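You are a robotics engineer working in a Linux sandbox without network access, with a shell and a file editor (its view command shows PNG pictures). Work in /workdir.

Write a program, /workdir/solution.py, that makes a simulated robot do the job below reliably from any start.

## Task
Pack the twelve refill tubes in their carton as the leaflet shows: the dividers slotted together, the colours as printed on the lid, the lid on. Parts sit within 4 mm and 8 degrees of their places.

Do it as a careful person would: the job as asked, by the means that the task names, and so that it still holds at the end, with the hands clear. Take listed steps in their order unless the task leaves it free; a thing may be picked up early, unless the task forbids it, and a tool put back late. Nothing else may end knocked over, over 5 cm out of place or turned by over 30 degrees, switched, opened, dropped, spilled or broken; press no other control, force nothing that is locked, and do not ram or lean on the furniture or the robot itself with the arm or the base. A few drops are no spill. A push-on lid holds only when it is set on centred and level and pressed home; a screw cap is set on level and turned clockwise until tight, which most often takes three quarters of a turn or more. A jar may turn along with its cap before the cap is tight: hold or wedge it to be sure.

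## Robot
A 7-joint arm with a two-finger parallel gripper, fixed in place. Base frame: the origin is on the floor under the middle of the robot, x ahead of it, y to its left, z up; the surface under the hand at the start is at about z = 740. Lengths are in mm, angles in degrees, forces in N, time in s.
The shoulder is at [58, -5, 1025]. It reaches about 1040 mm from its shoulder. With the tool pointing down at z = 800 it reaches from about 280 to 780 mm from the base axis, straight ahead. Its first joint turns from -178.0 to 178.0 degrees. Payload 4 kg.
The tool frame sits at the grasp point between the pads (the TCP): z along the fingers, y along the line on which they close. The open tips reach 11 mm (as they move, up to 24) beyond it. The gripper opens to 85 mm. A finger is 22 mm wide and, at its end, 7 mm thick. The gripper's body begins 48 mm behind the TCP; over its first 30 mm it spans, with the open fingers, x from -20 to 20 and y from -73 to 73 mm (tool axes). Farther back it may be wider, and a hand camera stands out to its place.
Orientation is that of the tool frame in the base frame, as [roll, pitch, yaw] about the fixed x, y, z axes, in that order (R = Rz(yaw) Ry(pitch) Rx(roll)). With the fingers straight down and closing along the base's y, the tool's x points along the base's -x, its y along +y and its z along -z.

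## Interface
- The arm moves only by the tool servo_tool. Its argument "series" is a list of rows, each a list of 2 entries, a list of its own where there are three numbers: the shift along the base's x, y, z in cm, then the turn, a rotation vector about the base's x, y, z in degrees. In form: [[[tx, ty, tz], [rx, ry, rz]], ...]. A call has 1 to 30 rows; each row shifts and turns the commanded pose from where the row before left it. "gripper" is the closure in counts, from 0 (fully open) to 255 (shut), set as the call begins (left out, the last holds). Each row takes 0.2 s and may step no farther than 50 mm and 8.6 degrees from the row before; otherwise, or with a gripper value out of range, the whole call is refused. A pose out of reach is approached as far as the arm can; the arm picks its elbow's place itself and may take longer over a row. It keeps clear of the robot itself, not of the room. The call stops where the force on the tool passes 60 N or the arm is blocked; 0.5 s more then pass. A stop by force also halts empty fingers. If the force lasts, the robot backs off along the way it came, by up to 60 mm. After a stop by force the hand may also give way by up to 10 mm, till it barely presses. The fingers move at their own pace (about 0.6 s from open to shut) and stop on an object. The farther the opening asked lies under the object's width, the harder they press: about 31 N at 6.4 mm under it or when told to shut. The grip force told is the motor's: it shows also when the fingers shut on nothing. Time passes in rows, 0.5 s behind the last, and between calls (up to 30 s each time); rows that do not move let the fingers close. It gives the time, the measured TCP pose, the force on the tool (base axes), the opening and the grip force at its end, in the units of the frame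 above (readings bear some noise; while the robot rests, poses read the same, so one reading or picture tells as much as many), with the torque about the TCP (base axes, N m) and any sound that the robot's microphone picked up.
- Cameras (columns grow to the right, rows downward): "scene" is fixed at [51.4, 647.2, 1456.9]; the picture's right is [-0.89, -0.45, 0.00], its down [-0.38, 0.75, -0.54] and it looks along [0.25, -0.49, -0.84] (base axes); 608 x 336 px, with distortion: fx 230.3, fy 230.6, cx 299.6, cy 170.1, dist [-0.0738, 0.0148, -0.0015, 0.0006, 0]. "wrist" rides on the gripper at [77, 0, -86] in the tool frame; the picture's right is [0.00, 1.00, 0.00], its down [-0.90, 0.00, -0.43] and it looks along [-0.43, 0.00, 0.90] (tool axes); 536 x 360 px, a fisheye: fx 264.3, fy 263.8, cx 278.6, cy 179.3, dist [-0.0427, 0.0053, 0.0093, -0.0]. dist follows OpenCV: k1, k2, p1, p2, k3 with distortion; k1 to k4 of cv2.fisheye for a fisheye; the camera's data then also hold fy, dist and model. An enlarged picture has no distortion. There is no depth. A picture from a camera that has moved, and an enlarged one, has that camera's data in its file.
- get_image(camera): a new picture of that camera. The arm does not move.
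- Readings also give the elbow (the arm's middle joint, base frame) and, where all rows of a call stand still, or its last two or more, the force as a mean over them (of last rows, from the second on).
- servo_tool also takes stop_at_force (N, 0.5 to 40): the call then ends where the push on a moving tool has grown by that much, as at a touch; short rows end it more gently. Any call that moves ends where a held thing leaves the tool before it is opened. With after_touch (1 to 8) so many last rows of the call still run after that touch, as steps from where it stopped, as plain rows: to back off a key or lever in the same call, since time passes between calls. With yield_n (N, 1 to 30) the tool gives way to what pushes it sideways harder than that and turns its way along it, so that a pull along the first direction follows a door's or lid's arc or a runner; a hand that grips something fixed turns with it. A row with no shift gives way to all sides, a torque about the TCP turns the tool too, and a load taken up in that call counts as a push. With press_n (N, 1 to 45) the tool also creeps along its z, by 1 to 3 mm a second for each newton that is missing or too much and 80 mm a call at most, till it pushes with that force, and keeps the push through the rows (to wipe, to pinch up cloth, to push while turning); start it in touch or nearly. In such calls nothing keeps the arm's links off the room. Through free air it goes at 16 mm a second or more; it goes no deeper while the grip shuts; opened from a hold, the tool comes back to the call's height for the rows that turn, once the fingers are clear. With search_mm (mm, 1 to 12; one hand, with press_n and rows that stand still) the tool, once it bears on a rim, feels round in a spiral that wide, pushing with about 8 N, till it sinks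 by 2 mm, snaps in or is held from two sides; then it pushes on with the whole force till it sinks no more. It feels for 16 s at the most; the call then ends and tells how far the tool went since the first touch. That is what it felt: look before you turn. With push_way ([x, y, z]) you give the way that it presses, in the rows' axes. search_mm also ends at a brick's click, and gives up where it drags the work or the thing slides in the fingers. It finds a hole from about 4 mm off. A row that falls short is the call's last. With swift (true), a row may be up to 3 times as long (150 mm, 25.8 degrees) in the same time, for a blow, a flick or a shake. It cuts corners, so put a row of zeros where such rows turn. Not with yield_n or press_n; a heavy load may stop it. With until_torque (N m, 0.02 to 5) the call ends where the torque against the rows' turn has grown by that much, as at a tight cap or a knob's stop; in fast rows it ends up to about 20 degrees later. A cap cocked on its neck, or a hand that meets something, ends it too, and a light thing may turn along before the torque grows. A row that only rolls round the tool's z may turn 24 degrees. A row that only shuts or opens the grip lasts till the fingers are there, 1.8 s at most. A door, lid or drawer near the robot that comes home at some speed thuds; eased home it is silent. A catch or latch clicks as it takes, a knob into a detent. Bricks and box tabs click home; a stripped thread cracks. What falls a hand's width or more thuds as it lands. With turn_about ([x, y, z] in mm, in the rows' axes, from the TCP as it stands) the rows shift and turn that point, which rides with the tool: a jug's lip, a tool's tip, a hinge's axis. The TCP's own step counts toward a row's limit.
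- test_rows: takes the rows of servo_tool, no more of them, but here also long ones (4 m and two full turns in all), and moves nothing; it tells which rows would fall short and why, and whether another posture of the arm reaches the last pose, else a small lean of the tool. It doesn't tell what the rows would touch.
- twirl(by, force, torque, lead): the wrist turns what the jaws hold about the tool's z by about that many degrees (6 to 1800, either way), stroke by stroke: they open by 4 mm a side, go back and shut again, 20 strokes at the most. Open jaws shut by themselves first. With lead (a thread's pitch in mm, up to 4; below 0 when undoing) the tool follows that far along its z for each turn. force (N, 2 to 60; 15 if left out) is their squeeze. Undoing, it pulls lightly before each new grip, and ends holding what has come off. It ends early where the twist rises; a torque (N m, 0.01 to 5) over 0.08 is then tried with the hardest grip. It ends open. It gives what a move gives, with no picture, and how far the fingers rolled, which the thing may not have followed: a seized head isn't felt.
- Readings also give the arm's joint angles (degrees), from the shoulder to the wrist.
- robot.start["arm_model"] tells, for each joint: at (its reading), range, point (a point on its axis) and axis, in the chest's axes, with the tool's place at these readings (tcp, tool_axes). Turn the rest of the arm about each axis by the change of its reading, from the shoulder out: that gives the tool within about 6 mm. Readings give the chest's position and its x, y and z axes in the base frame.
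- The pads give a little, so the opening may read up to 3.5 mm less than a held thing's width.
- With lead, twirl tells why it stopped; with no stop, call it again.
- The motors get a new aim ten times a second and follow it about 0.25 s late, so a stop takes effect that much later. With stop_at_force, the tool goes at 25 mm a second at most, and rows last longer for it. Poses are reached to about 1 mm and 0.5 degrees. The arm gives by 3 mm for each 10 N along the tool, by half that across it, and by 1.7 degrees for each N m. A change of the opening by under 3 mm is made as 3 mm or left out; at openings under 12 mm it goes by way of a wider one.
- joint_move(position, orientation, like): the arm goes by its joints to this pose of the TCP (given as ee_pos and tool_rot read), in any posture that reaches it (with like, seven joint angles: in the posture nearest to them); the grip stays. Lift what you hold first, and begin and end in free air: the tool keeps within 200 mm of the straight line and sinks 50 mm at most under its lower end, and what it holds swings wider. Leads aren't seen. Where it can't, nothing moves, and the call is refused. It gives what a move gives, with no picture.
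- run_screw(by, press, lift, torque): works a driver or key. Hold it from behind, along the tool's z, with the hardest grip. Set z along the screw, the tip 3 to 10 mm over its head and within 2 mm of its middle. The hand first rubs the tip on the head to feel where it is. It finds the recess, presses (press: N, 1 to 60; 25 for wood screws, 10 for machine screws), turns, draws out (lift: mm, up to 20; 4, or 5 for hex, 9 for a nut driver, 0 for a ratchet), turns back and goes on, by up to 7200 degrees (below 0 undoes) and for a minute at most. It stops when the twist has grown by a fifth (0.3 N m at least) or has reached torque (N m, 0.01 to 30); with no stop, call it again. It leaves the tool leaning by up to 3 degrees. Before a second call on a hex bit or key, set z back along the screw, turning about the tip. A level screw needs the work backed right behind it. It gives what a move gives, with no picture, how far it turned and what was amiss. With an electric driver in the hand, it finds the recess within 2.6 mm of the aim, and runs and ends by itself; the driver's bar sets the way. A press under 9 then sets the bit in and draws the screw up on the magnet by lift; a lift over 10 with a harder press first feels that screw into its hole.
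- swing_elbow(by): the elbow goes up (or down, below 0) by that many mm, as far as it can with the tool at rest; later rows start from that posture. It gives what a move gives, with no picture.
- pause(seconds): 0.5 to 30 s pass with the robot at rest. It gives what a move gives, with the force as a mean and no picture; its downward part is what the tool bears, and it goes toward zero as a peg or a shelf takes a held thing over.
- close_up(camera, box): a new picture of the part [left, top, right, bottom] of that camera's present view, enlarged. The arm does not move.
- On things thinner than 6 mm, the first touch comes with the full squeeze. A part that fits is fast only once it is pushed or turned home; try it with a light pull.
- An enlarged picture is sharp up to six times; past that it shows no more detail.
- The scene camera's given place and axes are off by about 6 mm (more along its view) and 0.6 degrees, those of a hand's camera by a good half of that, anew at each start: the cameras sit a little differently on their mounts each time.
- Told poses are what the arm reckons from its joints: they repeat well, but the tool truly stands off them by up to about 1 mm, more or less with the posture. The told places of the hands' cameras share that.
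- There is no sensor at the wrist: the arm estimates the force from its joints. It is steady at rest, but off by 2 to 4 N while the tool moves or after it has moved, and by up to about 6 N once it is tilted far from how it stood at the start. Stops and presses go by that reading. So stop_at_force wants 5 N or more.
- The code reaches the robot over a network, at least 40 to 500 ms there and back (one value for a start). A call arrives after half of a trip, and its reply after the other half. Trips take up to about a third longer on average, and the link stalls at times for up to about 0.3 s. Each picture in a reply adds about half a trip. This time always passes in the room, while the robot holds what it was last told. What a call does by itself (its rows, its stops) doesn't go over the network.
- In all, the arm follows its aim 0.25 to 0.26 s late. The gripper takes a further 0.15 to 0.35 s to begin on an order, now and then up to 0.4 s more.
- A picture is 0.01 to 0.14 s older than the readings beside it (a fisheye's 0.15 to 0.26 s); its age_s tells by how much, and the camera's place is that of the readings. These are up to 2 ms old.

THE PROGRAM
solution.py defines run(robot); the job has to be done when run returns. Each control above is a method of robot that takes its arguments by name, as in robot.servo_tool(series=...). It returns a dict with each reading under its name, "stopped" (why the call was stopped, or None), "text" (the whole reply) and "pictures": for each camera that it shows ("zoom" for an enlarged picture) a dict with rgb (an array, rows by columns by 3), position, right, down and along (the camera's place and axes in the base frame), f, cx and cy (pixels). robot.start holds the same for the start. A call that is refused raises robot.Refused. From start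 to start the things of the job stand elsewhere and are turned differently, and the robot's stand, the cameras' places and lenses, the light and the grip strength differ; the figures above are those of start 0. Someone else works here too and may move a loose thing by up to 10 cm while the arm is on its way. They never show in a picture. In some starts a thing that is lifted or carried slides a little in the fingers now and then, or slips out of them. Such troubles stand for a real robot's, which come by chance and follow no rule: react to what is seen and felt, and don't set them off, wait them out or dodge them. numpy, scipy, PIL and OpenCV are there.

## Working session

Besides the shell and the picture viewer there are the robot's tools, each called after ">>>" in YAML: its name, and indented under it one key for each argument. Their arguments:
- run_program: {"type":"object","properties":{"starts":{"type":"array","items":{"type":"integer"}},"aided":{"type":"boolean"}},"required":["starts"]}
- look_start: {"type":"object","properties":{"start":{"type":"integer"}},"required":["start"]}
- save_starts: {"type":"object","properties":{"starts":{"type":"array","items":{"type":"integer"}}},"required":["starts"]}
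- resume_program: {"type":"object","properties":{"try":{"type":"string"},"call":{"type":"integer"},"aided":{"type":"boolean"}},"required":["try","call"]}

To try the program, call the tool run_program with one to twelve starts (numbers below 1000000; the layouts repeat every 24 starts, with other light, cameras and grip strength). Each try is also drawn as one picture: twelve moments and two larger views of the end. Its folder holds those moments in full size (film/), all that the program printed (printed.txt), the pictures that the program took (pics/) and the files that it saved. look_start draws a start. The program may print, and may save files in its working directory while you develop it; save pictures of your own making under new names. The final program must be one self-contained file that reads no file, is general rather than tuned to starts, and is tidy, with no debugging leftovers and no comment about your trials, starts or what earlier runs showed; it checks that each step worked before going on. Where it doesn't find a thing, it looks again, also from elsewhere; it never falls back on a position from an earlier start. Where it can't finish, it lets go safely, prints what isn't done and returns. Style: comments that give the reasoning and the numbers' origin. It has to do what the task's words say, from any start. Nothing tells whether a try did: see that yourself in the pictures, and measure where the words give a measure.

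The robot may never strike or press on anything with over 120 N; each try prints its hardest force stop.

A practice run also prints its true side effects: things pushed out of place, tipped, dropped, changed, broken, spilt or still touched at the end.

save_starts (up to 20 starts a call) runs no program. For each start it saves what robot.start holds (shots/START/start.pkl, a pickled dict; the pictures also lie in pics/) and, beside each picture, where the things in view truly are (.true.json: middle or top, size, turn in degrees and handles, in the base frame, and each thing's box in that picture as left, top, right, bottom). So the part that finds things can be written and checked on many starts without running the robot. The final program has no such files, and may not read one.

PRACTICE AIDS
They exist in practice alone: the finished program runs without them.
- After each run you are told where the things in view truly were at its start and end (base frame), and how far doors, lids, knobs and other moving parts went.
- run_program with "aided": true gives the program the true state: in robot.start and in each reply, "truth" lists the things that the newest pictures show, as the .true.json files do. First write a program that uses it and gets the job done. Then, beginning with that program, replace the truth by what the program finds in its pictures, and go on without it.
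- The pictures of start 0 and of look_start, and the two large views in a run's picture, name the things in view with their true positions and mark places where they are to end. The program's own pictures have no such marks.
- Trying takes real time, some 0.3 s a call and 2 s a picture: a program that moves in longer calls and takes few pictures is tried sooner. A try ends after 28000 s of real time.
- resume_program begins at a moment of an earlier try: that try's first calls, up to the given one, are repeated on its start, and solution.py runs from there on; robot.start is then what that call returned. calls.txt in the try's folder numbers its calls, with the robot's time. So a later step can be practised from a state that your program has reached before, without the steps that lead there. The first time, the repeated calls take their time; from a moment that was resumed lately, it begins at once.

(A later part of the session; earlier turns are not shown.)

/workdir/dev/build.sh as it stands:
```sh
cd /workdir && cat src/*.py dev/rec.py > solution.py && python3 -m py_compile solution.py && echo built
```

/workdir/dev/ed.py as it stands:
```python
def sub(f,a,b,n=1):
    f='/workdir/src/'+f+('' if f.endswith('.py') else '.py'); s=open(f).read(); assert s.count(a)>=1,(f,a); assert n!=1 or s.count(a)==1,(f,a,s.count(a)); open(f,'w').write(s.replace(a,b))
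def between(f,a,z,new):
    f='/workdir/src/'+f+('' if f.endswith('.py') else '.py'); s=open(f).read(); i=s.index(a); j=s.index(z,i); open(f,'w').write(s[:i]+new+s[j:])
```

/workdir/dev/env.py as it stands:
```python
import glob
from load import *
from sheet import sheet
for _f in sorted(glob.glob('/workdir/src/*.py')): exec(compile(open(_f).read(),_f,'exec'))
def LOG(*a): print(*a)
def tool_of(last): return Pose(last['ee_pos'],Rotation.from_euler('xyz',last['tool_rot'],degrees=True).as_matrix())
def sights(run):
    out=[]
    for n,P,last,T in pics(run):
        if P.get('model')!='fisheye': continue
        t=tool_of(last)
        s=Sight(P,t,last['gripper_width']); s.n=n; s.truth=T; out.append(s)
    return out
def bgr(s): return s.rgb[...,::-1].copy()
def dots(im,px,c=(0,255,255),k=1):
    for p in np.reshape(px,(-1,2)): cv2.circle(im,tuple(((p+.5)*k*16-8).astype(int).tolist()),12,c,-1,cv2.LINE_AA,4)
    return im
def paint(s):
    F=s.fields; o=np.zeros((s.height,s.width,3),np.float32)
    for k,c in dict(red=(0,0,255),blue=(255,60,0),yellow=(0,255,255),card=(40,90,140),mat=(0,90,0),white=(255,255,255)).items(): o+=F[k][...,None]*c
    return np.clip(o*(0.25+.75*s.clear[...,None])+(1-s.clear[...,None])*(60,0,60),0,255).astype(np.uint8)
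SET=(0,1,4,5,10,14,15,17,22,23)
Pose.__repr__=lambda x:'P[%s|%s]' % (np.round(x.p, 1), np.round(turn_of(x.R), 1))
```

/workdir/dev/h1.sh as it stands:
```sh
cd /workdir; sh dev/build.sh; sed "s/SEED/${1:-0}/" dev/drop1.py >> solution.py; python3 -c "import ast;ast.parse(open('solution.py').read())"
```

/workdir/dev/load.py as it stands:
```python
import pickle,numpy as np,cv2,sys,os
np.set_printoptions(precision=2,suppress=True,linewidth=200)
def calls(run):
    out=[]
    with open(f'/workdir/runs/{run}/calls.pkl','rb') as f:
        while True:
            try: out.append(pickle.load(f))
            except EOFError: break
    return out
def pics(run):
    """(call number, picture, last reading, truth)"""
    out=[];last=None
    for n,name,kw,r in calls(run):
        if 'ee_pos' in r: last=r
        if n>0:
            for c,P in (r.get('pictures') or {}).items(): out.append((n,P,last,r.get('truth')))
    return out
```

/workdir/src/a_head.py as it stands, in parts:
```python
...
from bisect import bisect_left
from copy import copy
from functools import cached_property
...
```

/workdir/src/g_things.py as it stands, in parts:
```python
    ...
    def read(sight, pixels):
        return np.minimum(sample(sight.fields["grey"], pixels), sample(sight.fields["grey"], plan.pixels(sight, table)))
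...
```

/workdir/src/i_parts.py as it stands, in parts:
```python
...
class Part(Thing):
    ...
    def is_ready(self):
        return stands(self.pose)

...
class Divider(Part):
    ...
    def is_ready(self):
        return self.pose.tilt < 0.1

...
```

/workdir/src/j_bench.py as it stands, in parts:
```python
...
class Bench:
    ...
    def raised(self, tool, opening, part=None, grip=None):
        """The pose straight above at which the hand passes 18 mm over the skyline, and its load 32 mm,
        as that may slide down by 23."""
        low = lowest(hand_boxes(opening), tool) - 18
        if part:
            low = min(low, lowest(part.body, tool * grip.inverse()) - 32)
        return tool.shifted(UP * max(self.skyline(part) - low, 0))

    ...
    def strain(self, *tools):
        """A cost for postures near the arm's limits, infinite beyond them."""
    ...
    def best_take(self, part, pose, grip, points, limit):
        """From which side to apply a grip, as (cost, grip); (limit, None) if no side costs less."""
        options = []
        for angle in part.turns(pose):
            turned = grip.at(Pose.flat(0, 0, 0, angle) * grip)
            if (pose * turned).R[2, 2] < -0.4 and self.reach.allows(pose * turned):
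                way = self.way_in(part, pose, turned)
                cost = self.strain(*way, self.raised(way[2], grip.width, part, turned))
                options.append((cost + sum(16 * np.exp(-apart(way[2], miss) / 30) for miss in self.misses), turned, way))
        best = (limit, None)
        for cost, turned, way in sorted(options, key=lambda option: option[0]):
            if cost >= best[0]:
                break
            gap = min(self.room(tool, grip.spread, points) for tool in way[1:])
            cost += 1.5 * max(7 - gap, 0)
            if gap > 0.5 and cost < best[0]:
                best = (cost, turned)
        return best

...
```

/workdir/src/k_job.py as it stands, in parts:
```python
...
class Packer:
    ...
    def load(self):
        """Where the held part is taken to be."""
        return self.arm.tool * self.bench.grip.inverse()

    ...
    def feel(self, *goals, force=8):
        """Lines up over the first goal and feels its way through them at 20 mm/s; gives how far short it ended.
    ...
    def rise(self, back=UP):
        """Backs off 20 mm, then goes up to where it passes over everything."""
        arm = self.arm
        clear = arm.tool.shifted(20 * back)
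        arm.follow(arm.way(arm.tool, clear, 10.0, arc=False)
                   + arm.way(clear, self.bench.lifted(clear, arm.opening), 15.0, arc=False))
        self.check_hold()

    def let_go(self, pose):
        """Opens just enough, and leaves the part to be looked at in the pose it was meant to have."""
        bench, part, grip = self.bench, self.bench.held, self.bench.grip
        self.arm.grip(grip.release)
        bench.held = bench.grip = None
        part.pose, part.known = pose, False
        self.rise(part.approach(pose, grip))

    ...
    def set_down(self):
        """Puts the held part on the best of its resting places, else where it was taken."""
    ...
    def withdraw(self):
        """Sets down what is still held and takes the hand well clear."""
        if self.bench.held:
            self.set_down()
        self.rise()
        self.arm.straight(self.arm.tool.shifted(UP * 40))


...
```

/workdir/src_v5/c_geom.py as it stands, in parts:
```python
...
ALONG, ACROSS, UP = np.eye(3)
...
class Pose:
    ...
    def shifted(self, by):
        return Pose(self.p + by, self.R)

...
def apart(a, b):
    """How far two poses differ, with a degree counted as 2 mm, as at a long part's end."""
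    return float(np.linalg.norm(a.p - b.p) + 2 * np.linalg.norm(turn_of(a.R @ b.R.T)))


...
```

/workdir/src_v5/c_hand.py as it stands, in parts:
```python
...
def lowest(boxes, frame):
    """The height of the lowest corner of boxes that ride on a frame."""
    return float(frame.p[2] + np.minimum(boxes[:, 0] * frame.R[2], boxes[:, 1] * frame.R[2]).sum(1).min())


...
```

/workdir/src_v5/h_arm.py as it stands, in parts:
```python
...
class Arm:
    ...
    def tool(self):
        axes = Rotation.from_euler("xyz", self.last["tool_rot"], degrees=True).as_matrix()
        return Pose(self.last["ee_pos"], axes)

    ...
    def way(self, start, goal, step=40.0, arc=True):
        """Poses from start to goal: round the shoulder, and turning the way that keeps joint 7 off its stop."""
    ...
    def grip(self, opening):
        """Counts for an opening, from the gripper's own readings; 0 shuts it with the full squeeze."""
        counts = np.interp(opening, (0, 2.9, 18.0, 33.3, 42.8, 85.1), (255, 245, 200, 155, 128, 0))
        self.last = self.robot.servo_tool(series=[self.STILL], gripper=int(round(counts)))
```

```bash
cd /workdir/dev; python3 - <<'EOF'
from ed import *
sub('k_job', '''        """Sets down what is still held and takes the hand well clear."""
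        if self.bench.held:
            self.set_down()
        self.rise()
''', '''        """Sets down what is still held, if need be on whatever is under it, and takes the hand well clear."""
        bench = self.bench
        for _ in range(3):
            if bench.held:
                with suppress(Trouble):
                    self.set_down()
        if bench.held:
            self.feel(self.arm.tool.shifted(UP * (bench.table - lowest(bench.held.body, self.load()))))
            self.let_go(self.load())
        self.rise()
''')
sub('a_head', 'from copy import copy', 'from contextlib import suppress\nfrom copy import copy')
EOF
sh build.sh; timeout 500 python3 t62.py 041_start20:108 2>&1 | tail; ls ../runs | tail -30; grep -c . ../runs/041_start18/log.txt; grep -n "TAKE\|SET DOWN\|DROP" ../runs/041_start18/log.txt | cut -c1-150 | head -30
```

```text
built
  File "/workdir/src/i_parts.py", line 491, in rests
    stood = self.clear_of_all(Pose.flat(*spot[:2], bench.table + DIVIDER_HEIGHT, yaw)
                              for spot, yaw in product(bench.free_spots(self, 10), range(0, 180, 30)))
  File "/workdir/src/i_parts.py", line 476, in clear_of_all
    if clearance(self.body, pose, points) > 20 and self.bench.inset(self.corners(pose)).min() > 0]
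                                                   ~~~~~~~~~~~~~~~~^^^^^^^^^^^^^^^^^^^^
  File "/workdir/src/j_bench.py", line 41, in inset
    return -(points[..., :2] @ self.brink[:, :2].T + self.brink[:, 2]).max(-1)
             ~~~~~~~~~~~~~~~~^~~~~~~~~~~~~~~~~~~~~
ValueError: matmul: Input operand 1 has a mismatch in its core dimension 0, with gufunc signature (n?,k),(k,m?)->(n?,m?) (size 1 is different from 2)
039_start2
039_start5
039_start6
039_start7
040_start0
040_start1
040_start10
040_start11
040_start2
040_start3
040_start4
040_start5
040_start6
040_start7
040_start8
040_start9
041_start12
041_start13
041_start14
041_start15
041_start16
041_start17
041_start18
041_start19
041_start20
041_start21
041_start22
041_start23
042_start20
043_start20
1414
52:TAKE short divider P[[125.7 511.1 790.4]|[ 0.  0. 64.]] True
100:TAKE short divider P[[ 97.8 525.3 790.4]|[ 0.  0. 64.]] True
126:TAKE short divider P[[ 68.9 539.2 790.4]|[ 0.  0. 64.]] True
152:TAKE short divider P[[ 40.2 553.1 790.4]|[ 0.   0.  63.8]] True
164:DROP short divider
314:TAKE short divider P[[ 10.5 568.  790.4]|[ 0.   0.  64.1]] True
394:TAKE short divider P[[299.6 501.5 741.9]|[-86.2 -30.5  30.5]] False
414:SET DOWN short divider P[[137.4  68.9 769.7]|[-23.9 -50.1 120.9]] 7.0
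466:TAKE short divider P[[147.6 456.6 790.4]|[  0.    0.  113.1]] True
491:SET DOWN short divider P[[210.2 372.7 780.4]|[ 0.  0. 60.]] 0.00
512:TAKE short divider P[[207.3 371.1 780.4]|[ 0.   0.  59.3]] True
630:TAKE short divider P[[426.4 371.8 770.6]|[74.9 53.5  6.6]] False
683:TAKE short divider P[[425.6 371.7 769.7]|[74.9 52.3  7.7]] False
703:SET DOWN short divider P[[170.2 392.7 782.2]|[27.4 86.9 27.4]] 0.00
757:TAKE short divider P[[149.2 388.2 741.9]|[55.9 86.9 86.9]] False
807:TAKE short divider P[[149.1 388.  741.9]|[56.  86.8 86.8]] False
857:TAKE short divider P[[149.3 387.7 741.9]|[56.2 86.6 86.6]] False
906:TAKE short divider P[[149.6 388.  741.9]|[56.  86.8 86.8]] False
956:TAKE short divider P[[149.3 387.8 741.9]|[55.9 86.9 86.9]] False
1005:TAKE short divider P[[149.3 388.1 741.9]|[55.9 86.9 86.9]] False
1054:TAKE short divider P[[149.1 387.9 741.9]|[55.9 86.9 86.9]] False
1104:TAKE short divider P[[149.2 387.9 741.9]|[55.9 86.9 86.9]] False
1154:TAKE short divider P[[149.3 387.8 741.9]|[55.9 86.9 86.9]] False
1203:TAKE short divider P[[149.5 387.8 741.9]|[56.1 86.7 86.7]] False
1252:TAKE short divider P[[149.4 387.8 741.9]|[55.9 86.9 86.9]] False
1302:TAKE short divider P[[149.4 387.9 741.9]|[55.9 86.9 86.9]] False
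1352:TAKE short divider P[[149.3 387.8 741.9]|[56.  86.7 86.7]] False
1401:TAKE short divider P[[149.5 387.7 741.9]|[56.  86.8 86.8]] False
```

```bash
cd /workdir/dev; cat t22.py; cat resume.py; sed -n 757,806p ../runs/041_start18/log.txt | cut -c1-190 | head -24
```

```text
# replays the way faults
from env import *
import re,os,time
src=open('/workdir/dev/rec.py').read(); exec(src[src.index('def _things'):src.index('class Rec')])
def packer(run,n):
    C=calls(run); last=[r for m,_,_,r in C if m<=n and 'ee_pos' in r][-1]
    class R: start=C[0][3]
    k=Packer(R); k.arm.last=last
    S=[r for m,_,_,r in C if m==n][0]['state']
    global LOG; L=LOG; LOG=lambda *a:0; _restore(k,S); LOG=L
    return k,C
if __name__=='__main__':
  for run in sorted(os.listdir('/workdir/runs')):
    if run[:3] not in ('024','029'): continue
    L=open(f'/workdir/runs/{run}/log.txt').read().split('\n')
    for i,l in enumerate(L):
        if l.startswith('way fault'):
            n=int(re.match(r'  #(\d+)',L[i+1]).group(1)); k,C=packer(run,n); k.arm.last=[r for m,_,_,r in C if m<n and 'ee_pos' in r][-1]
            m=n
            while len(C[m][2].get('series',[]))==30: m+=1
            end=tool_of(C[m][3]); b=k.bench; t=time.time()
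            print(run,n,l,end=' -> '); P=b.way_across(k.arm,b.lifted(k.arm.tool,k.arm.opening),b.lifted(end,k.arm.opening))
            Q=np.array([k.reach.posture(p) for p in P]); print(len(P),'z',round(max(p.p[2] for p in P)),'min',Q.min(0).round(),'max',Q.max(0).round(),'%.1fs'%(time.time()-t))
# resume.py RUN CALL [hook.py]: builds a solution.py that goes on from that call with the program's state of then
from load import *
import sys,os
run,n=sys.argv[1],int(sys.argv[2]); C=calls(run); os.system('sh /workdir/dev/build.sh')
S=[r for m,_,_,r in C if m==n][0]['state']; st=C[0][3]
if 'arm_model' not in st: st=calls(open(f'/workdir/runs/{run}/solution.py').read().split('#ORIGIN ')[1].split()[0])[0][3]; 
last=[r for m,_,_,r in C if m<=n and 'ee_pos' in r][-1]
keep={k:st[k] for k in ('arm_model','chest position','chest axes')}
keep.update({k:last[k] for k in ('ee_pos','tool_rot','gripper_width','joint angles','elbow','contact_force')})
hook=open(sys.argv[3]).read() if len(sys.argv)>3 else ''
open('/workdir/solution.py','a').write(f'''
#ORIGIN {run}
_S={S!r}
_rec=Rec.__init__
def _r(s,robot): _rec(s,robot); s.start=dict({keep!r},**robot.start)
Rec.__init__=_r
def HOOK(k): pass
{hook}
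def _survey(k): _restore(k,_S); HOOK(k)
Packer.survey=_survey
''')
TAKE short divider P[[149.2 388.2 741.9]|[55.9 86.9 86.9]] False
  #346 servo 1 grip=109 t929 83.4 371.7 926.1 | -179 0 159 F 0 0 0 w 48.6 g0 q 57 21 -37 109 15 54 56 
  #347 servo 8  t931 122.9 398.4 858.7 | -179 0 114 F 0 0 1 w 48.6 g0 q 65 29 -21 109 14 44 19 
  #348 get_image wrist
  #349 servo 2  t933 122.8 398.2 858.8 | 179 0 114 F 0 0 0 w 48.6 g0 q 65 28 -21 110 15 43 19 
  #350 servo 27 stop=8 t938 122.9 397.9 779.3 | 180 0 114 F 0 0 1 w 48.6 g0 q 69 38 -16 113 20 31 14 stopped in row 23: the force on the tool changed by as much as was asked; the commanded p
  #351 servo 8  t941 122.2 397.8 850.0 | -179 0 114 F -1 0 0 w 48.6 g0 q 65 30 -21 110 15 42 18 
PRINT Again: the short divider was not between the fingers
  #352 servo 18  t946 186.6 350.8 924.9 | -179 0 -3 F -1 0 0 w 48.6 g0 q 74 17 5 110 -2 52 -70 
  #353 get_image wrist
  #354 servo 16  t950 144.0 361.1 925.7 | 179 -20 76 F 0 0 0 w 48.6 g0 q 65 6 -12 129 4 23 -4 
  #355 get_image wrist
  #356 servo 16  t955 99.1 369.5 925.2 | 179 0 157 F 0 -1 0 w 48.6 g0 q 63 19 -26 110 11 53 62 
  #357 get_image wrist
  fit short divider [-0.03  2.36  0.  ] [0.   0.   1.49] [14  4  0  0] [42 42 15 15] False
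hunt short divider P[[112.4 371.3 740.8]|[ 78.8 -51.3 -50.3]] 0.83
  #358 servo 24  t963 171.0 356.0 925.1 | -179 0 0 F 0 0 0 w 48.6 g0 q 79 16 8 111 -3 52 -69 
  #359 get_image wrist
  #360 servo 16  t968 127.9 364.4 925.0 | 179 -20 79 F 0 0 0 w 48.6 g0 q 70 6 -9 129 3 23 -3 
  #361 get_image wrist
  #362 servo 16  t972 83.2 371.6 924.8 | 179 0 159 F 0 0 0 w 48.6 g0 q 67 19 -24 110 9 52 63 
  #363 get_image wrist
search rack P[[-90.8 157.7 790.4]|[0. 0. 0.]] 0.48
  fit long divider [0.09 5.14 0.  ] [ 0.    0.   -2.28] [6 0 0 0] [86 90 10 10] False
```

```bash
cd /workdir/dev; grep -n "brink" rec.py; grep -n "def apart" -A6 ../src/c_geom.py; python3 - <<'EOF'
from ed import *
sub('j_bench', '''                cost = self.strain(*way, self.raised(way[2], grip.width, part, turned))
                options.append((cost + sum(16 * np.exp(-apart(way[2], miss) / 30) for miss in self.misses), turned, way))
''', '''                missed = sum(np.exp(-apart(way[2], miss) / 30) for miss in self.misses)
                if missed < 2.2 or part.is_ready():     # a fallen one is better moved than tried a fourth time
                    cost = self.strain(*way, self.raised(way[2], grip.width, part, turned)) + 16 * missed
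                    options.append((cost, turned, way))
''')
EOF
```

```text
18:                colours=b.lid.colours, home=_pp(b.lid.home), table=float(b.table), bare=b.bare is not None and b.bare.tolist(), brink=b.brink is not None and b.brink.tolist(), slots=[d.slot for d in b.dividers], mount=k.mount.tolist(), mat=k.mat is not None and k.mat.tolist(),
26:    b.brink = np.array(S.get('brink') or [[[-2e3,-2e3]],[[2e3,-2e3]],[[2e3,2e3]],[[-2e3,2e3]]], np.float32)
84:def apart(a, b):
85-    """How far two poses differ, with a degree counted as 2 mm, as at a long part's end."""
86-    return float(np.linalg.norm(a.p - b.p) + 2 * np.linalg.norm(turn_of(a.R @ b.R.T)))
87-
88-
89-def hand_axes(yaw, lean=0.0, toward=0.0):
90-    """Tool axes: fingers down, camera on the side `yaw`, tips swung by `lean` `toward` a bearing."""
```

```bash
cd /workdir/dev; python3 - <<'EOF'
s=open('rec.py').read()
s=s.replace("""[[-2e3,2e3]]], np.float32)
""","""[[-2e3,2e3]]], np.float32)
    if b.brink.ndim == 3: b.brink = ConvexHull(b.brink[:, 0]).equations
""")
open('rec.py','w').write(s)
EOF
sh build.sh; timeout 500 python3 t62.py 041_start20:108 041_start18:345 2>&1 | tail
```

```text
built
041_start20 108 short divider P[[589.7  24.6 740.9]|[86.7 28.6 28.6]] normal z 1.00 on rack False 938
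  frees True 0.3s
  rest 0 15 None 1.2s
  rest 1 7 (40.0, array([-20.,   4., -20.]), array([-0.57, -0.82, -0.  ]), 'hand', array([-0.46, -0.34, -0.82])) 17.5s
041_start18 345 short divider P[[131.8  61.9 741.9]|[-45. -98.  98.]] normal z -1.00 on rack False 938
  frees True 0.2s
  rest 0 15 None 0.3s
  rest 1 0 None 5.2s
  rest 2 110 (40.0, array([ 37.,  -6., -20.]), array([-0.71,  0.71, -0.  ]), 'hand', array([ 0.46, -0.54, -0.71])) 5.4s
```

```bash
cd /workdir; sh dev/h1.sh 0
```

```text
built
```

>>> run_program:
  starts: [15,18,20,48,49,50,51,52,53,54,55,56]
  aided: true

```text
start 15: the program ran to its end; ended at 210 s after 105 calls; force stops 0; side effects: none; picture: runs/044_start15/film.png
truly, at the start (base frame, mm): tube carton middle [335.0, 505.0, 775.0], turned -42.0 degrees; short divider middle [17.0, 572.0, 770.0], turned 54.0 degrees; short divider middle [43.0, 553.0, 770.0], turned 54.0 degrees; short divider middle [69.0, 534.0, 770.0], turned 54.0 degrees; short divider middle [95.0, 516.0, 770.0], turned 54.0 degrees; short divider middle [121.0, 497.0, 770.0], turned 54.0 degrees; long divider middle [53.0, 698.0, 770.0], turned -51.0 degrees; red refill tube middle [516.0, 379.0, 770.0], turned -107.0 degrees; blue refill tube middle [506.0, 189.0, 770.0], turned -67.0 degrees; yellow refill tube middle [653.0, 143.0, 770.0], turned 50.0 degrees; yellow refill tube middle [488.0, 323.0, 770.0], turned 125.0 degrees; red refill tube middle [265.0, 417.0, 770.0], turned -11.0 degrees; blue refill tube middle [243.0, 303.0, 770.0], turned 138.0 degrees; blue refill tube middle [496.0, 485.0, 770.0], turned -11.0 degrees; red refill tube middle [640.0, 309.0, 770.0], turned 20.0 degrees; yellow refill tube middle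 [383.0, 306.0, 770.0], turned -160.0 degrees
truly, at the end (base frame, mm): tube carton middle [336.0, 505.0, 775.0], turned -42.0 degrees; short divider middle [20.0, 570.0, 770.0], turned 54.0 degrees; short divider middle [303.0, 535.0, 763.0], turned 47.0 degrees; short divider middle [336.0, 505.0, 763.0], turned 47.0 degrees; short divider middle [368.0, 475.0, 763.0], turned 48.0 degrees; short divider middle [401.0, 446.0, 763.0], turned 48.0 degrees; long divider middle [53.0, 698.0, 770.0], turned -51.0 degrees; red refill tube middle [516.0, 379.0, 770.0], turned -107.0 degrees; blue refill tube middle [506.0, 189.0, 770.0], turned -67.0 degrees; yellow refill tube middle [653.0, 143.0, 770.0], turned 50.0 degrees; yellow refill tube middle [488.0, 323.0, 770.0], turned 125.0 degrees; red refill tube middle [265.0, 417.0, 770.0], turned -11.0 degrees; blue refill tube middle [243.0, 303.0, 770.0], turned 138.0 degrees; blue refill tube middle [496.0, 485.0, 770.0], turned -11.0 degrees; red refill tube middle [640.0, 309.0, 770.0], turned 20.0 degrees; yellow refill tube middle [383.0, 306.0, 770.0], turned -160.0 degrees
3 lines; ['Stopped: RECOVERED [1, 1, 1, 1, 0, 0]']

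start 18: the program ran to its end; ended at 169 s after 72 calls; force stops 0; side effects: none; picture: runs/044_start18/film.png
truly, at the start (base frame, mm): tube carton middle [469.0, 325.0, 775.0], turned 129.0 degrees; short divider middle [11.0, 567.0, 770.0], turned 64.0 degrees; short divider middle [40.0, 553.0, 770.0], turned 64.0 degrees; short divider middle [68.0, 539.0, 770.0], turned 64.0 degrees; short divider middle [97.0, 525.0, 770.0], turned 64.0 degrees; short divider middle [126.0, 511.0, 770.0], turned 64.0 degrees; long divider middle [226.0, 541.0, 770.0], turned -53.0 degrees; red refill tube middle [573.0, 122.0, 770.0], turned -100.0 degrees; blue refill tube middle [609.0, 422.0, 770.0], turned -118.0 degrees; yellow refill tube middle [690.0, 273.0, 770.0], turned -16.0 degrees; yellow refill tube middle [434.0, 134.0, 770.0], turned 134.0 degrees; red refill tube middle [644.0, 366.0, 770.0], turned 82.0 degrees; blue refill tube middle [326.0, 301.0, 770.0], turned -45.0 degrees; blue refill tube middle [624.0, -8.0, 770.0], turned 168.0 degrees; red refill tube middle [685.0, 113.0, 770.0], turned 78.0 degrees; yellow refill tube middle [755.0, 243.0, 770.0], turned -153.0 degrees
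truly, at the end (base frame, mm): tube carton middle [470.0, 324.0, 775.0], turned 129.0 degrees; short divider middle [11.0, 567.0, 770.0], turned 64.0 degrees; short divider middle [40.0, 553.0, 770.0], turned 64.0 degrees; short divider middle [68.0, 539.0, 770.0], turned 64.0 degrees; short divider middle [498.0, 290.0, 763.0], turned 39.0 degrees; short divider middle [526.0, 256.0, 763.0], turned 39.0 degrees; long divider middle [226.0, 541.0, 770.0], turned -53.0 degrees; red refill tube middle [573.0, 122.0, 770.0], turned -100.0 degrees; blue refill tube middle [609.0, 422.0, 770.0], turned -118.0 degrees; yellow refill tube middle [690.0, 273.0, 770.0], turned -16.0 degrees; yellow refill tube middle [434.0, 134.0, 770.0], turned 134.0 degrees; red refill tube middle [644.0, 366.0, 770.0], turned 82.0 degrees; blue refill tube middle [326.0, 301.0, 770.0], turned -45.0 degrees; blue refill tube middle [624.0, -8.0, 770.0], turned 168.0 degrees; red refill tube middle [685.0, 113.0, 770.0], turned 78.0 degrees; yellow refill tube middle [755.0, 243.0, 770.0], turned -153.0 degrees
3 lines; ['Stopped: RECOVERED [1, 1, 0, 0, 0, 0]']

start 20: the program ran to its end; ended at 189 s after 88 calls; force stops 0; side effects: none; picture: runs/044_start20/film.png
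truly, at the start (base frame, mm): tube carton middle [240.0, 388.0, 775.0], turned -126.0 degrees; short divider middle [40.0, 524.0, 770.0], turned 40.0 degrees; short divider middle [60.0, 500.0, 770.0], turned 40.0 degrees; short divider middle [81.0, 475.0, 770.0], turned 40.0 degrees; short divider middle [102.0, 451.0, 770.0], turned 40.0 degrees; short divider middle [122.0, 426.0, 770.0], turned 40.0 degrees; long divider middle [111.0, 594.0, 770.0], turned -50.0 degrees; red refill tube middle [376.0, 219.0, 770.0], turned 116.0 degrees; blue refill tube middle [452.0, 72.0, 770.0], turned 170.0 degrees; yellow refill tube middle [546.0, 261.0, 770.0], turned 90.0 degrees; yellow refill tube middle [429.0, 257.0, 770.0], turned -148.0 degrees; red refill tube middle [520.0, 343.0, 770.0], turned 32.0 degrees; blue refill tube middle [456.0, 474.0, 770.0], turned -164.0 degrees; blue refill tube middle [432.0, 143.0, 770.0], turned -85.0 degrees; red refill tube middle [575.0, 149.0, 770.0], turned -17.0 degrees; yellow refill tube middle [311.0, 297.0, 770.0], turned 82.0 degrees
truly, at the end (base frame, mm): tube carton middle [240.0, 389.0, 775.0], turned -126.0 degrees; short divider middle [40.0, 524.0, 770.0], turned 40.0 degrees; short divider middle [61.0, 500.0, 770.0], turned 40.0 degrees; short divider middle [240.0, 389.0, 763.0], turned 144.0 degrees; short divider middle [214.0, 354.0, 763.0], turned 145.0 degrees; short divider middle [189.0, 318.0, 763.0], turned 145.0 degrees; long divider middle [111.0, 594.0, 770.0], turned -50.0 degrees; blue refill tube middle [452.0, 72.0, 770.0], turned 170.0 degrees; yellow refill tube middle [546.0, 261.0, 770.0], turned 90.0 degrees; yellow refill tube middle [429.0, 257.0, 770.0], turned -148.0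 degrees; red refill tube middle [520.0, 343.0, 770.0], turned 32.0 degrees; blue refill tube middle [456.0, 474.0, 770.0], turned -164.0 degrees; red refill tube middle [575.0, 149.0, 770.0], turned -17.0 degrees; yellow refill tube middle [311.0, 297.0, 770.0], turned 82.0 degrees; yellow refill tube middle [684.0, 287.0, 770.0], turned -27.0 degrees; blue refill tube middle [635.0, 366.0, 770.0], turned -23.0 degrees
3 lines; ['Stopped: RECOVERED [1, 1, 1, 0, 0, 0]']

start 48: the program ran to its end; ended at 665 s after 251 calls; force stops 0; side effects: none; picture: runs/044_start48/film.png
truly, at the start (base frame, mm): tube carton middle [468.0, 501.0, 775.0], turned -47.0 degrees; short divider middle [149.0, 510.0, 770.0], turned 64.0 degrees; short divider middle [177.0, 496.0, 770.0], turned 64.0 degrees; short divider middle [206.0, 482.0, 770.0], turned 64.0 degrees; short divider middle [235.0, 468.0, 770.0], turned 64.0 degrees; short divider middle [264.0, 454.0, 770.0], turned 64.0 degrees; long divider middle [201.0, 640.0, 770.0], turned -45.0 degrees; red refill tube middle [595.0, 362.0, 770.0], turned 30.0 degrees; blue refill tube middle [668.0, 13.0, 770.0], turned -82.0 degrees; yellow refill tube middle [827.0, 397.0, 770.0], turned -45.0 degrees; yellow refill tube middle [441.0, 320.0, 770.0], turned -85.0 degrees; red refill tube middle [409.0, 391.0, 770.0], turned 156.0 degrees; blue refill tube middle [716.0, 138.0, 770.0], turned 23.0 degrees; blue refill tube middle [560.0, 216.0, 770.0], turned -140.0 degrees; red refill tube middle [499.0, 112.0, 770.0], turned 149.0 degrees; yellow refill tube middle [333.0, 312.0, 770.0], turned 88.0 degrees
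truly, at the end (base frame, mm): tube carton middle [468.0, 501.0, 775.0], turned -47.0 degrees; short divider middle [146.0, 512.0, 770.0], turned 64.0 degrees; short divider middle [175.0, 498.0, 770.0], turned 63.0 degrees; short divider middle [468.0, 502.0, 815.0], turned 43.0 degrees; short divider middle [498.0, 469.0, 763.0], turned 43.0 degrees; short divider middle [528.0, 437.0, 763.0], turned 44.0 degrees; long divider middle [201.0, 640.0, 770.0], turned -45.0 degrees; red refill tube middle [595.0, 362.0, 770.0], turned 30.0 degrees; blue refill tube middle [668.0, 13.0, 770.0], turned -82.0 degrees; yellow refill tube middle [827.0, 397.0, 770.0], turned -45.0 degrees; yellow refill tube middle [441.0, 320.0, 770.0], turned -85.0 degrees; red refill tube middle [409.0, 391.0, 770.0], turned 156.0 degrees; blue refill tube middle [716.0, 138.0, 770.0], turned 23.0 degrees; blue refill tube middle [560.0, 216.0, 770.0], turned -140.0 degrees; red refill tube middle [499.0, 112.0, 770.0], turned 149.0 degrees; yellow refill tube middle [333.0, 312.0, 770.0], turned 88.0 degrees
3 lines; ['Stopped: the short divider was not found']

start 49: the program ran to its end; ended at 601 s after 209 calls; force stops 0; side effects: none; picture: runs/044_start49/film.png
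truly, at the start (base frame, mm): tube carton middle [350.0, 546.0, 775.0], turned -42.0 degrees; short divider middle [-45.0, 734.0, 770.0], turned 39.0 degrees; short divider middle [-24.0, 709.0, 770.0], turned 39.0 degrees; short divider middle [-4.0, 684.0, 770.0], turned 39.0 degrees; short divider middle [16.0, 660.0, 770.0], turned 39.0 degrees; short divider middle [37.0, 635.0, 770.0], turned 39.0 degrees; long divider middle [94.0, 766.0, 770.0], turned -43.0 degrees; red refill tube middle [357.0, 687.0, 770.0], turned -10.0 degrees; blue refill tube middle [642.0, 443.0, 770.0], turned 38.0 degrees; yellow refill tube middle [332.0, 420.0, 770.0], turned -151.0 degrees; yellow refill tube middle [534.0, 501.0, 770.0], turned 7.0 degrees; red refill tube middle [698.0, 312.0, 770.0], turned -7.0 degrees; blue refill tube middle [180.0, 541.0, 770.0], turned -157.0 degrees; blue refill tube middle [234.0, 414.0, 770.0], turned 69.0 degrees; red refill tube middle [301.0, 342.0, 770.0], turned 154.0 degrees; yellow refill tube middle [621.0, 212.0, 770.0], turned -41.0 degrees
truly, at the end (base frame, mm): tube carton middle [352.0, 545.0, 775.0], turned -42.0 degrees; short divider middle [-39.0, 739.0, 770.0], turned 48.0 degrees; short divider middle [-15.0, 718.0, 770.0], turned 48.0 degrees; short divider middle [8.0, 696.0, 770.0], turned 48.0 degrees; short divider middle [418.0, 486.0, 763.0], turned 48.0 degrees; short divider middle [384.0, 516.0, 763.0], turned 48.0 degrees; long divider middle [94.0, 766.0, 770.0], turned -43.0 degrees; red refill tube middle [357.0, 687.0, 770.0], turned -10.0 degrees; blue refill tube middle [642.0, 443.0, 770.0], turned 38.0 degrees; yellow refill tube middle [332.0, 420.0, 770.0], turned -151.0 degrees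; yellow refill tube middle [534.0, 501.0, 770.0], turned 7.0 degrees; red refill tube middle [698.0, 312.0, 770.0], turned -7.0 degrees; blue refill tube middle [180.0, 541.0, 770.0], turned -157.0 degrees; blue refill tube middle [234.0, 414.0, 770.0], turned 69.0 degrees; yellow refill tube middle [621.0, 212.0, 770.0], turned -41.0 degrees; yellow refill tube middle [571.0, 168.0, 770.0], turned -61.0 degrees
4 lines; ['Stopped: RECOVERED [1, 1, 0, 0, 0, 0]']

start 50: the program ran to its end; ended at 252 s after 136 calls; force stops 0; side effects: none; picture: runs/044_start50/film.png
truly, at the start (base frame, mm): tube carton middle [337.0, 457.0, 775.0], turned -153.0 degrees; short divider middle [38.0, 594.0, 770.0], turned 62.0 degrees; short divider middle [66.0, 579.0, 770.0], turned 62.0 degrees; short divider middle [94.0, 564.0, 770.0], turned 62.0 degrees; short divider middle [123.0, 549.0, 770.0], turned 62.0 degrees; short divider middle [151.0, 534.0, 770.0], turned 62.0 degrees; long divider middle [167.0, 666.0, 770.0], turned -61.0 degrees; red refill tube middle [540.0, 82.0, 770.0], turned -49.0 degrees; blue refill tube middle [642.0, 224.0, 770.0], turned 83.0 degrees; yellow refill tube middle [601.0, 10.0, 770.0], turned 14.0 degrees; yellow refill tube middle [616.0, 300.0, 770.0], turned -100.0 degrees; red refill tube middle [559.0, 151.0, 770.0], turned 19.0 degrees; blue refill tube middle [652.0, 374.0, 770.0], turned -129.0 degrees; blue refill tube middle [434.0, 294.0, 770.0], turned -87.0 degrees; red refill tube middle [373.0, 254.0, 770.0], turned -25.0 degrees; yellow refill tube middle [714.0, 303.0, 770.0], turned -60.0 degrees
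truly, at the end (base frame, mm): tube carton middle [336.0, 459.0, 775.0], turned -153.0 degrees; short divider middle [40.0, 593.0, 770.0], turned 62.0 degrees; short divider middle [375.0, 479.0, 763.0], turned 117.0 degrees; short divider middle [336.0, 459.0, 763.0], turned 117.0 degrees; short divider middle [297.0, 439.0, 763.0], turned 117.0 degrees; short divider middle [258.0, 419.0, 763.0], turned 117.0 degrees; long divider middle [167.0, 666.0, 770.0], turned -61.0 degrees; red refill tube middle [540.0, 82.0, 770.0], turned -49.0 degrees; blue refill tube middle [642.0, 224.0, 770.0], turned 83.0 degrees; yellow refill tube middle [601.0, 10.0, 770.0], turned 14.0 degrees; yellow refill tube middle [616.0, 300.0, 770.0], turned -100.0 degrees; red refill tube middle [559.0, 151.0, 770.0], turned 19.0 degrees; blue refill tube middle [652.0, 374.0, 770.0], turned -129.0 degrees; blue refill tube middle [434.0, 294.0, 770.0], turned -87.0 degrees; red refill tube middle [373.0, 254.0, 770.0], turned -25.0 degrees; yellow refill tube middle [714.0, 303.0, 770.0], turned -60.0 degrees
4 lines; ['Stopped: RECOVERED [1, 1, 1, 1, 0, 0]']

start 51: the program ran to its end; ended at 156 s after 75 calls; force stops 0; side effects: none; picture: runs/044_start51/film.png
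truly, at the start (base frame, mm): tube carton middle [251.0, 402.0, 775.0], turned 63.0 degrees; short divider middle [-56.0, 603.0, 770.0], turned 55.0 degrees; short divider middle [-30.0, 585.0, 770.0], turned 55.0 degrees; short divider middle [-3.0, 566.0, 770.0], turned 55.0 degrees; short divider middle [23.0, 548.0, 770.0], turned 55.0 degrees; short divider middle [49.0, 529.0, 770.0], turned 55.0 degrees; long divider middle [91.0, 643.0, 770.0], turned -44.0 degrees; red refill tube middle [448.0, 69.0, 770.0], turned -106.0 degrees; blue refill tube middle [523.0, 47.0, 770.0], turned 132.0 degrees; yellow refill tube middle [787.0, 273.0, 770.0], turned 77.0 degrees; yellow refill tube middle [478.0, 263.0, 770.0], turned 136.0 degrees; red refill tube middle [541.0, 235.0, 770.0], turned 176.0 degrees; blue refill tube middle [600.0, 188.0, 770.0], turned 103.0 degrees; blue refill tube middle [519.0, 415.0, 770.0], turned -3.0 degrees; red refill tube middle [527.0, -24.0, 770.0], turned 157.0 degrees; yellow refill tube middle [524.0, 306.0, 770.0], turned -54.0 degrees
truly, at the end (base frame, mm): tube carton middle [251.0, 402.0, 775.0], turned 63.0 degrees; short divider middle [-56.0, 603.0, 770.0], turned 55.0 degrees; short divider middle [-30.0, 585.0, 770.0], turned 55.0 degrees; short divider middle [-4.0, 566.0, 770.0], turned 55.0 degrees; short divider middle [231.0, 363.0, 763.0], turned 153.0 degrees; short divider middle [211.0, 323.0, 763.0], turned 153.0 degrees; long divider middle [91.0, 643.0, 770.0], turned -44.0 degrees; red refill tube middle [448.0, 69.0, 770.0], turned -106.0 degrees; blue refill tube middle [523.0, 47.0, 770.0], turned 132.0 degrees; yellow refill tube middle [787.0, 273.0, 770.0], turned 77.0 degrees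; yellow refill tube middle [478.0, 263.0, 770.0], turned 136.0 degrees; red refill tube middle [541.0, 235.0, 770.0], turned 176.0 degrees; blue refill tube middle [600.0, 188.0, 770.0], turned 103.0 degrees; blue refill tube middle [519.0, 415.0, 770.0], turned -3.0 degrees; red refill tube middle [527.0, -24.0, 770.0], turned 157.0 degrees; yellow refill tube middle [524.0, 306.0, 770.0], turned -54.0 degrees
3 lines; ['Stopped: RECOVERED [1, 1, 0, 0, 0, 0]']

start 52: the program ran to its end; ended at 277 s after 121 calls; force stops 0; side effects: none; picture: runs/044_start52/film.png
truly, at the start (base frame, mm): tube carton middle [314.0, 519.0, 775.0], turned 39.0 degrees; short divider middle [35.0, 663.0, 770.0], turned 47.0 degrees; short divider middle [58.0, 641.0, 770.0], turned 47.0 degrees; short divider middle [82.0, 620.0, 770.0], turned 47.0 degrees; short divider middle [105.0, 598.0, 770.0], turned 47.0 degrees; short divider middle [129.0, 576.0, 770.0], turned 47.0 degrees; long divider middle [133.0, 710.0, 770.0], turned -48.0 degrees; red refill tube middle [488.0, 217.0, 770.0], turned 41.0 degrees; blue refill tube middle [808.0, 396.0, 770.0], turned -51.0 degrees; yellow refill tube middle [552.0, 186.0, 770.0], turned -19.0 degrees; yellow refill tube middle [650.0, 157.0, 770.0], turned 139.0 degrees; red refill tube middle [479.0, 489.0, 770.0], turned 55.0 degrees; blue refill tube middle [452.0, 389.0, 770.0], turned -17.0 degrees; blue refill tube middle [593.0, 245.0, 770.0], turned 35.0 degrees; red refill tube middle [572.0, 389.0, 770.0], turned -78.0 degrees; yellow refill tube middle [546.0, 275.0, 770.0], turned 143.0 degrees
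truly, at the end (base frame, mm): tube carton middle [314.0, 520.0, 775.0], turned 39.0 degrees; short divider middle [383.0, 575.0, 763.0], turned 129.0 degrees; short divider middle [349.0, 547.0, 763.0], turned 129.0 degrees; short divider middle [314.0, 520.0, 763.0], turned 128.0 degrees; short divider middle [280.0, 492.0, 763.0], turned 128.0 degrees; short divider middle [245.0, 465.0, 763.0], turned 129.0 degrees; long divider middle [133.0, 710.0, 770.0], turned -48.0 degrees; red refill tube middle [488.0, 217.0, 770.0], turned 41.0 degrees; red refill tube middle [479.0, 489.0, 770.0], turned 55.0 degrees; blue refill tube middle [452.0, 389.0, 770.0], turned -17.0 degrees; blue refill tube middle [593.0, 245.0, 770.0], turned 35.0 degrees; red refill tube middle [572.0, 389.0, 770.0], turned -78.0 degrees; yellow refill tube middle [780.0, 162.0, 770.0], turned 69.0 degrees; tube carton lid middle [291.0, 844.0, 766.0], turned 133.0 degrees; leaflet middle [647.0, 633.0, 873.0], turned -48.0 degrees; long divider holder middle [133.0, 710.0, 752.0], turned -48.0 degrees
3 lines; ['Stopped: RECOVERED [1, 1, 1, 1, 1, 0]']

start 53: the program ran to its end; ended at 290 s after 144 calls; force stops 0; side effects: none; picture: runs/044_start53/film.png
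truly, at the start (base frame, mm): tube carton middle [578.0, 160.0, 775.0], turned -83.0 degrees; short divider middle [397.0, 539.0, 770.0], turned -10.0 degrees; short divider middle [391.0, 507.0, 770.0], turned -10.0 degrees; short divider middle [385.0, 476.0, 770.0], turned -10.0 degrees; short divider middle [379.0, 445.0, 770.0], turned -10.0 degrees; short divider middle [373.0, 413.0, 770.0], turned -10.0 degrees; long divider middle [496.0, 469.0, 770.0], turned -81.0 degrees; red refill tube middle [327.0, -106.0, 770.0], turned -176.0 degrees; blue refill tube middle [513.0, -247.0, 770.0], turned 4.0 degrees; yellow refill tube middle [654.0, -257.0, 770.0], turned 115.0 degrees; yellow refill tube middle [330.0, -271.0, 770.0], turned -76.0 degrees; red refill tube middle [378.0, -48.0, 770.0], turned -41.0 degrees; blue refill tube middle [483.0, -86.0, 770.0], turned -100.0 degrees; blue refill tube middle [566.0, -150.0, 770.0], turned 49.0 degrees; red refill tube middle [371.0, -192.0, 770.0], turned 103.0 degrees; yellow refill tube middle [383.0, 157.0, 770.0], turned 157.0 degrees
truly, at the end (base frame, mm): tube carton middle [580.0, 164.0, 775.0], turned -83.0 degrees; short divider middle [569.0, 251.0, 763.0], turned -173.0 degrees; short divider middle [574.0, 207.0, 763.0], turned 7.0 degrees; short divider middle [580.0, 164.0, 763.0], turned 8.0 degrees; short divider middle [586.0, 120.0, 763.0], turned 7.0 degrees; short divider middle [592.0, 77.0, 763.0], turned 7.0 degrees; long divider middle [496.0, 469.0, 770.0], turned -81.0 degrees; red refill tube middle [327.0, -106.0, 770.0], turned -176.0 degrees; blue refill tube middle [513.0, -247.0, 770.0], turned 4.0 degrees; yellow refill tube middle [654.0, -257.0, 770.0], turned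 115.0 degrees; yellow refill tube middle [330.0, -271.0, 770.0], turned -76.0 degrees; red refill tube middle [378.0, -48.0, 770.0], turned -41.0 degrees; blue refill tube middle [483.0, -86.0, 770.0], turned -100.0 degrees; blue refill tube middle [566.0, -150.0, 770.0], turned 49.0 degrees; red refill tube middle [371.0, -192.0, 770.0], turned 103.0 degrees; yellow refill tube middle [383.0, 157.0, 770.0], turned 157.0 degrees
3 lines; ['Stopped: RECOVERED [1, 1, 1, 1, 1, 0]']

start 54: the program ran to its end; ended at 124 s after 57 calls; force stops 0; side effects: none; picture: runs/044_start54/film.png
truly, at the start (base frame, mm): tube carton middle [232.0, 496.0, 775.0], turned -43.0 degrees; short divider middle [-74.0, 620.0, 770.0], turned 41.0 degrees; short divider middle [-53.0, 596.0, 770.0], turned 41.0 degrees; short divider middle [-32.0, 572.0, 770.0], turned 41.0 degrees; short divider middle [-11.0, 548.0, 770.0], turned 41.0 degrees; short divider middle [10.0, 524.0, 770.0], turned 41.0 degrees; long divider middle [-6.0, 697.0, 770.0], turned -43.0 degrees; red refill tube middle [553.0, 255.0, 770.0], turned 144.0 degrees; blue refill tube middle [425.0, 306.0, 770.0], turned -40.0 degrees; yellow refill tube middle [585.0, 195.0, 770.0], turned 41.0 degrees; yellow refill tube middle [428.0, 103.0, 770.0], turned 70.0 degrees; red refill tube middle [374.0, 182.0, 770.0], turned -60.0 degrees; blue refill tube middle [103.0, 452.0, 770.0], turned 135.0 degrees; blue refill tube middle [283.0, 307.0, 770.0], turned -171.0 degrees; red refill tube middle [504.0, 215.0, 770.0], turned -25.0 degrees; yellow refill tube middle [310.0, 598.0, 770.0], turned -152.0 degrees
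truly, at the end (base frame, mm): tube carton middle [232.0, 496.0, 775.0], turned -43.0 degrees; short divider middle [-73.0, 619.0, 770.0], turned 41.0 degrees; short divider middle [-52.0, 595.0, 770.0], turned 41.0 degrees; short divider middle [-31.0, 571.0, 770.0], turned 41.0 degrees; short divider middle [-10.0, 547.0, 770.0], turned 41.0 degrees; short divider middle [296.0, 436.0, 763.0], turned 47.0 degrees; long divider middle [-6.0, 697.0, 770.0], turned -43.0 degrees; red refill tube middle [553.0, 255.0, 770.0], turned 144.0 degrees; blue refill tube middle [425.0, 306.0, 770.0], turned -40.0 degrees; yellow refill tube middle [585.0, 195.0, 770.0], turned 41.0 degrees; yellow refill tube middle [428.0, 103.0, 770.0], turned 70.0 degrees; red refill tube middle [374.0, 182.0, 770.0], turned -60.0 degrees; blue refill tube middle [103.0, 452.0, 770.0], turned 135.0 degrees; blue refill tube middle [283.0, 307.0, 770.0], turned -171.0 degrees; red refill tube middle [504.0, 215.0, 770.0], turned -25.0 degrees; yellow refill tube middle [310.0, 598.0, 770.0], turned -152.0 degrees
3 lines; ['Stopped: RECOVERED [1, 0, 0, 0, 0, 0]']

start 55: the program ran to its end; ended at 1213 s after 505 calls; force stops 0; side effects: none; picture: runs/044_start55/film.png
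truly, at the start (base frame, mm): tube carton middle [335.0, 497.0, 775.0], turned -56.0 degrees; short divider middle [32.0, 581.0, 770.0], turned 30.0 degrees; short divider middle [48.0, 553.0, 770.0], turned 30.0 degrees; short divider middle [64.0, 526.0, 770.0], turned 30.0 degrees; short divider middle [81.0, 498.0, 770.0], turned 30.0 degrees; short divider middle [97.0, 471.0, 770.0], turned 30.0 degrees; long divider middle [66.0, 684.0, 770.0], turned -47.0 degrees; red refill tube middle [256.0, 326.0, 770.0], turned -139.0 degrees; blue refill tube middle [617.0, 234.0, 770.0], turned -178.0 degrees; yellow refill tube middle [529.0, 277.0, 770.0], turned -167.0 degrees; yellow refill tube middle [538.0, 385.0, 770.0], turned 29.0 degrees; red refill tube middle [319.0, 211.0, 770.0], turned 108.0 degrees; blue refill tube middle [607.0, 404.0, 770.0], turned -104.0 degrees; blue refill tube middle [332.0, 327.0, 770.0], turned -69.0 degrees; red refill tube middle [445.0, 118.0, 770.0], turned 34.0 degrees; yellow refill tube middle [490.0, 556.0, 770.0], turned -48.0 degrees
truly, at the end (base frame, mm): tube carton middle [371.0, 516.0, 775.0], turned -56.0 degrees; short divider middle [33.0, 580.0, 770.0], turned 30.0 degrees; short divider middle [49.0, 552.0, 770.0], turned 30.0 degrees; short divider middle [65.0, 524.0, 770.0], turned 30.0 degrees; short divider middle [381.0, 481.0, 744.0], turned 120.0 degrees; short divider middle [421.0, 444.0, 763.0], turned 34.0 degrees; long divider middle [66.0, 684.0, 770.0], turned -47.0 degrees; red refill tube middle [256.0, 326.0, 770.0], turned -139.0 degrees; blue refill tube middle [617.0, 234.0, 770.0], turned -178.0 degrees; yellow refill tube middle [529.0, 277.0, 770.0], turned -167.0 degrees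; yellow refill tube middle [538.0, 385.0, 770.0], turned 29.0 degrees; red refill tube middle [319.0, 211.0, 770.0], turned 108.0 degrees; blue refill tube middle [607.0, 404.0, 770.0], turned -104.0 degrees; blue refill tube middle [332.0, 327.0, 770.0], turned -69.0 degrees; red refill tube middle [445.0, 118.0, 770.0], turned 34.0 degrees; yellow refill tube middle [490.0, 556.0, 770.0], turned -48.0 degrees
22 lines; ['Stopped: a short divider would not go in']

start 56: the program ran to its end; ended at 249 s after 120 calls; force stops 0; side effects: none; picture: runs/044_start56/film.png
truly, at the start (base frame, mm): tube carton middle [406.0, 492.0, 775.0], turned -45.0 degrees; short divider middle [80.0, 635.0, 770.0], turned 19.0 degrees; short divider middle [91.0, 605.0, 770.0], turned 19.0 degrees; short divider middle [102.0, 575.0, 770.0], turned 19.0 degrees; short divider middle [112.0, 545.0, 770.0], turned 19.0 degrees; short divider middle [123.0, 515.0, 770.0], turned 19.0 degrees; long divider middle [184.0, 671.0, 770.0], turned -47.0 degrees; red refill tube middle [505.0, 546.0, 770.0], turned 155.0 degrees; blue refill tube middle [504.0, 147.0, 770.0], turned 178.0 degrees; yellow refill tube middle [307.0, 419.0, 770.0], turned -172.0 degrees; yellow refill tube middle [601.0, 75.0, 770.0], turned -77.0 degrees; red refill tube middle [259.0, 377.0, 770.0], turned 58.0 degrees; blue refill tube middle [679.0, 284.0, 770.0], turned 156.0 degrees; blue refill tube middle [438.0, 301.0, 770.0], turned -49.0 degrees; red refill tube middle [586.0, 284.0, 770.0], turned 18.0 degrees; yellow refill tube middle [532.0, 234.0, 770.0], turned 8.0 degrees
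truly, at the end (base frame, mm): tube carton middle [409.0, 492.0, 775.0], turned -45.0 degrees; short divider middle [347.0, 554.0, 763.0], turned 45.0 degrees; short divider middle [378.0, 523.0, 763.0], turned 45.0 degrees; short divider middle [409.0, 493.0, 763.0], turned 45.0 degrees; short divider middle [440.0, 461.0, 763.0], turned 45.0 degrees; short divider middle [471.0, 430.0, 763.0], turned 45.0 degrees; long divider middle [184.0, 671.0, 770.0], turned -47.0 degrees; red refill tube middle [505.0, 546.0, 770.0], turned 155.0 degrees; blue refill tube middle [504.0, 147.0, 770.0], turned 178.0 degrees; yellow refill tube middle [307.0, 419.0, 770.0], turned -172.0 degrees; yellow refill tube middle [601.0, 75.0, 770.0], turned -77.0 degrees; red refill tube middle [259.0, 377.0, 770.0], turned 58.0 degrees; blue refill tube middle [679.0, 284.0, 770.0], turned 156.0 degrees; blue refill tube middle [438.0, 301.0, 770.0], turned -49.0 degrees; red refill tube middle [586.0, 284.0, 770.0], turned 18.0 degrees; yellow refill tube middle [532.0, 234.0, 770.0], turned 8.0 degrees
3 lines; ['Stopped: RECOVERED [1, 1, 1, 1, 1, 0]']
```

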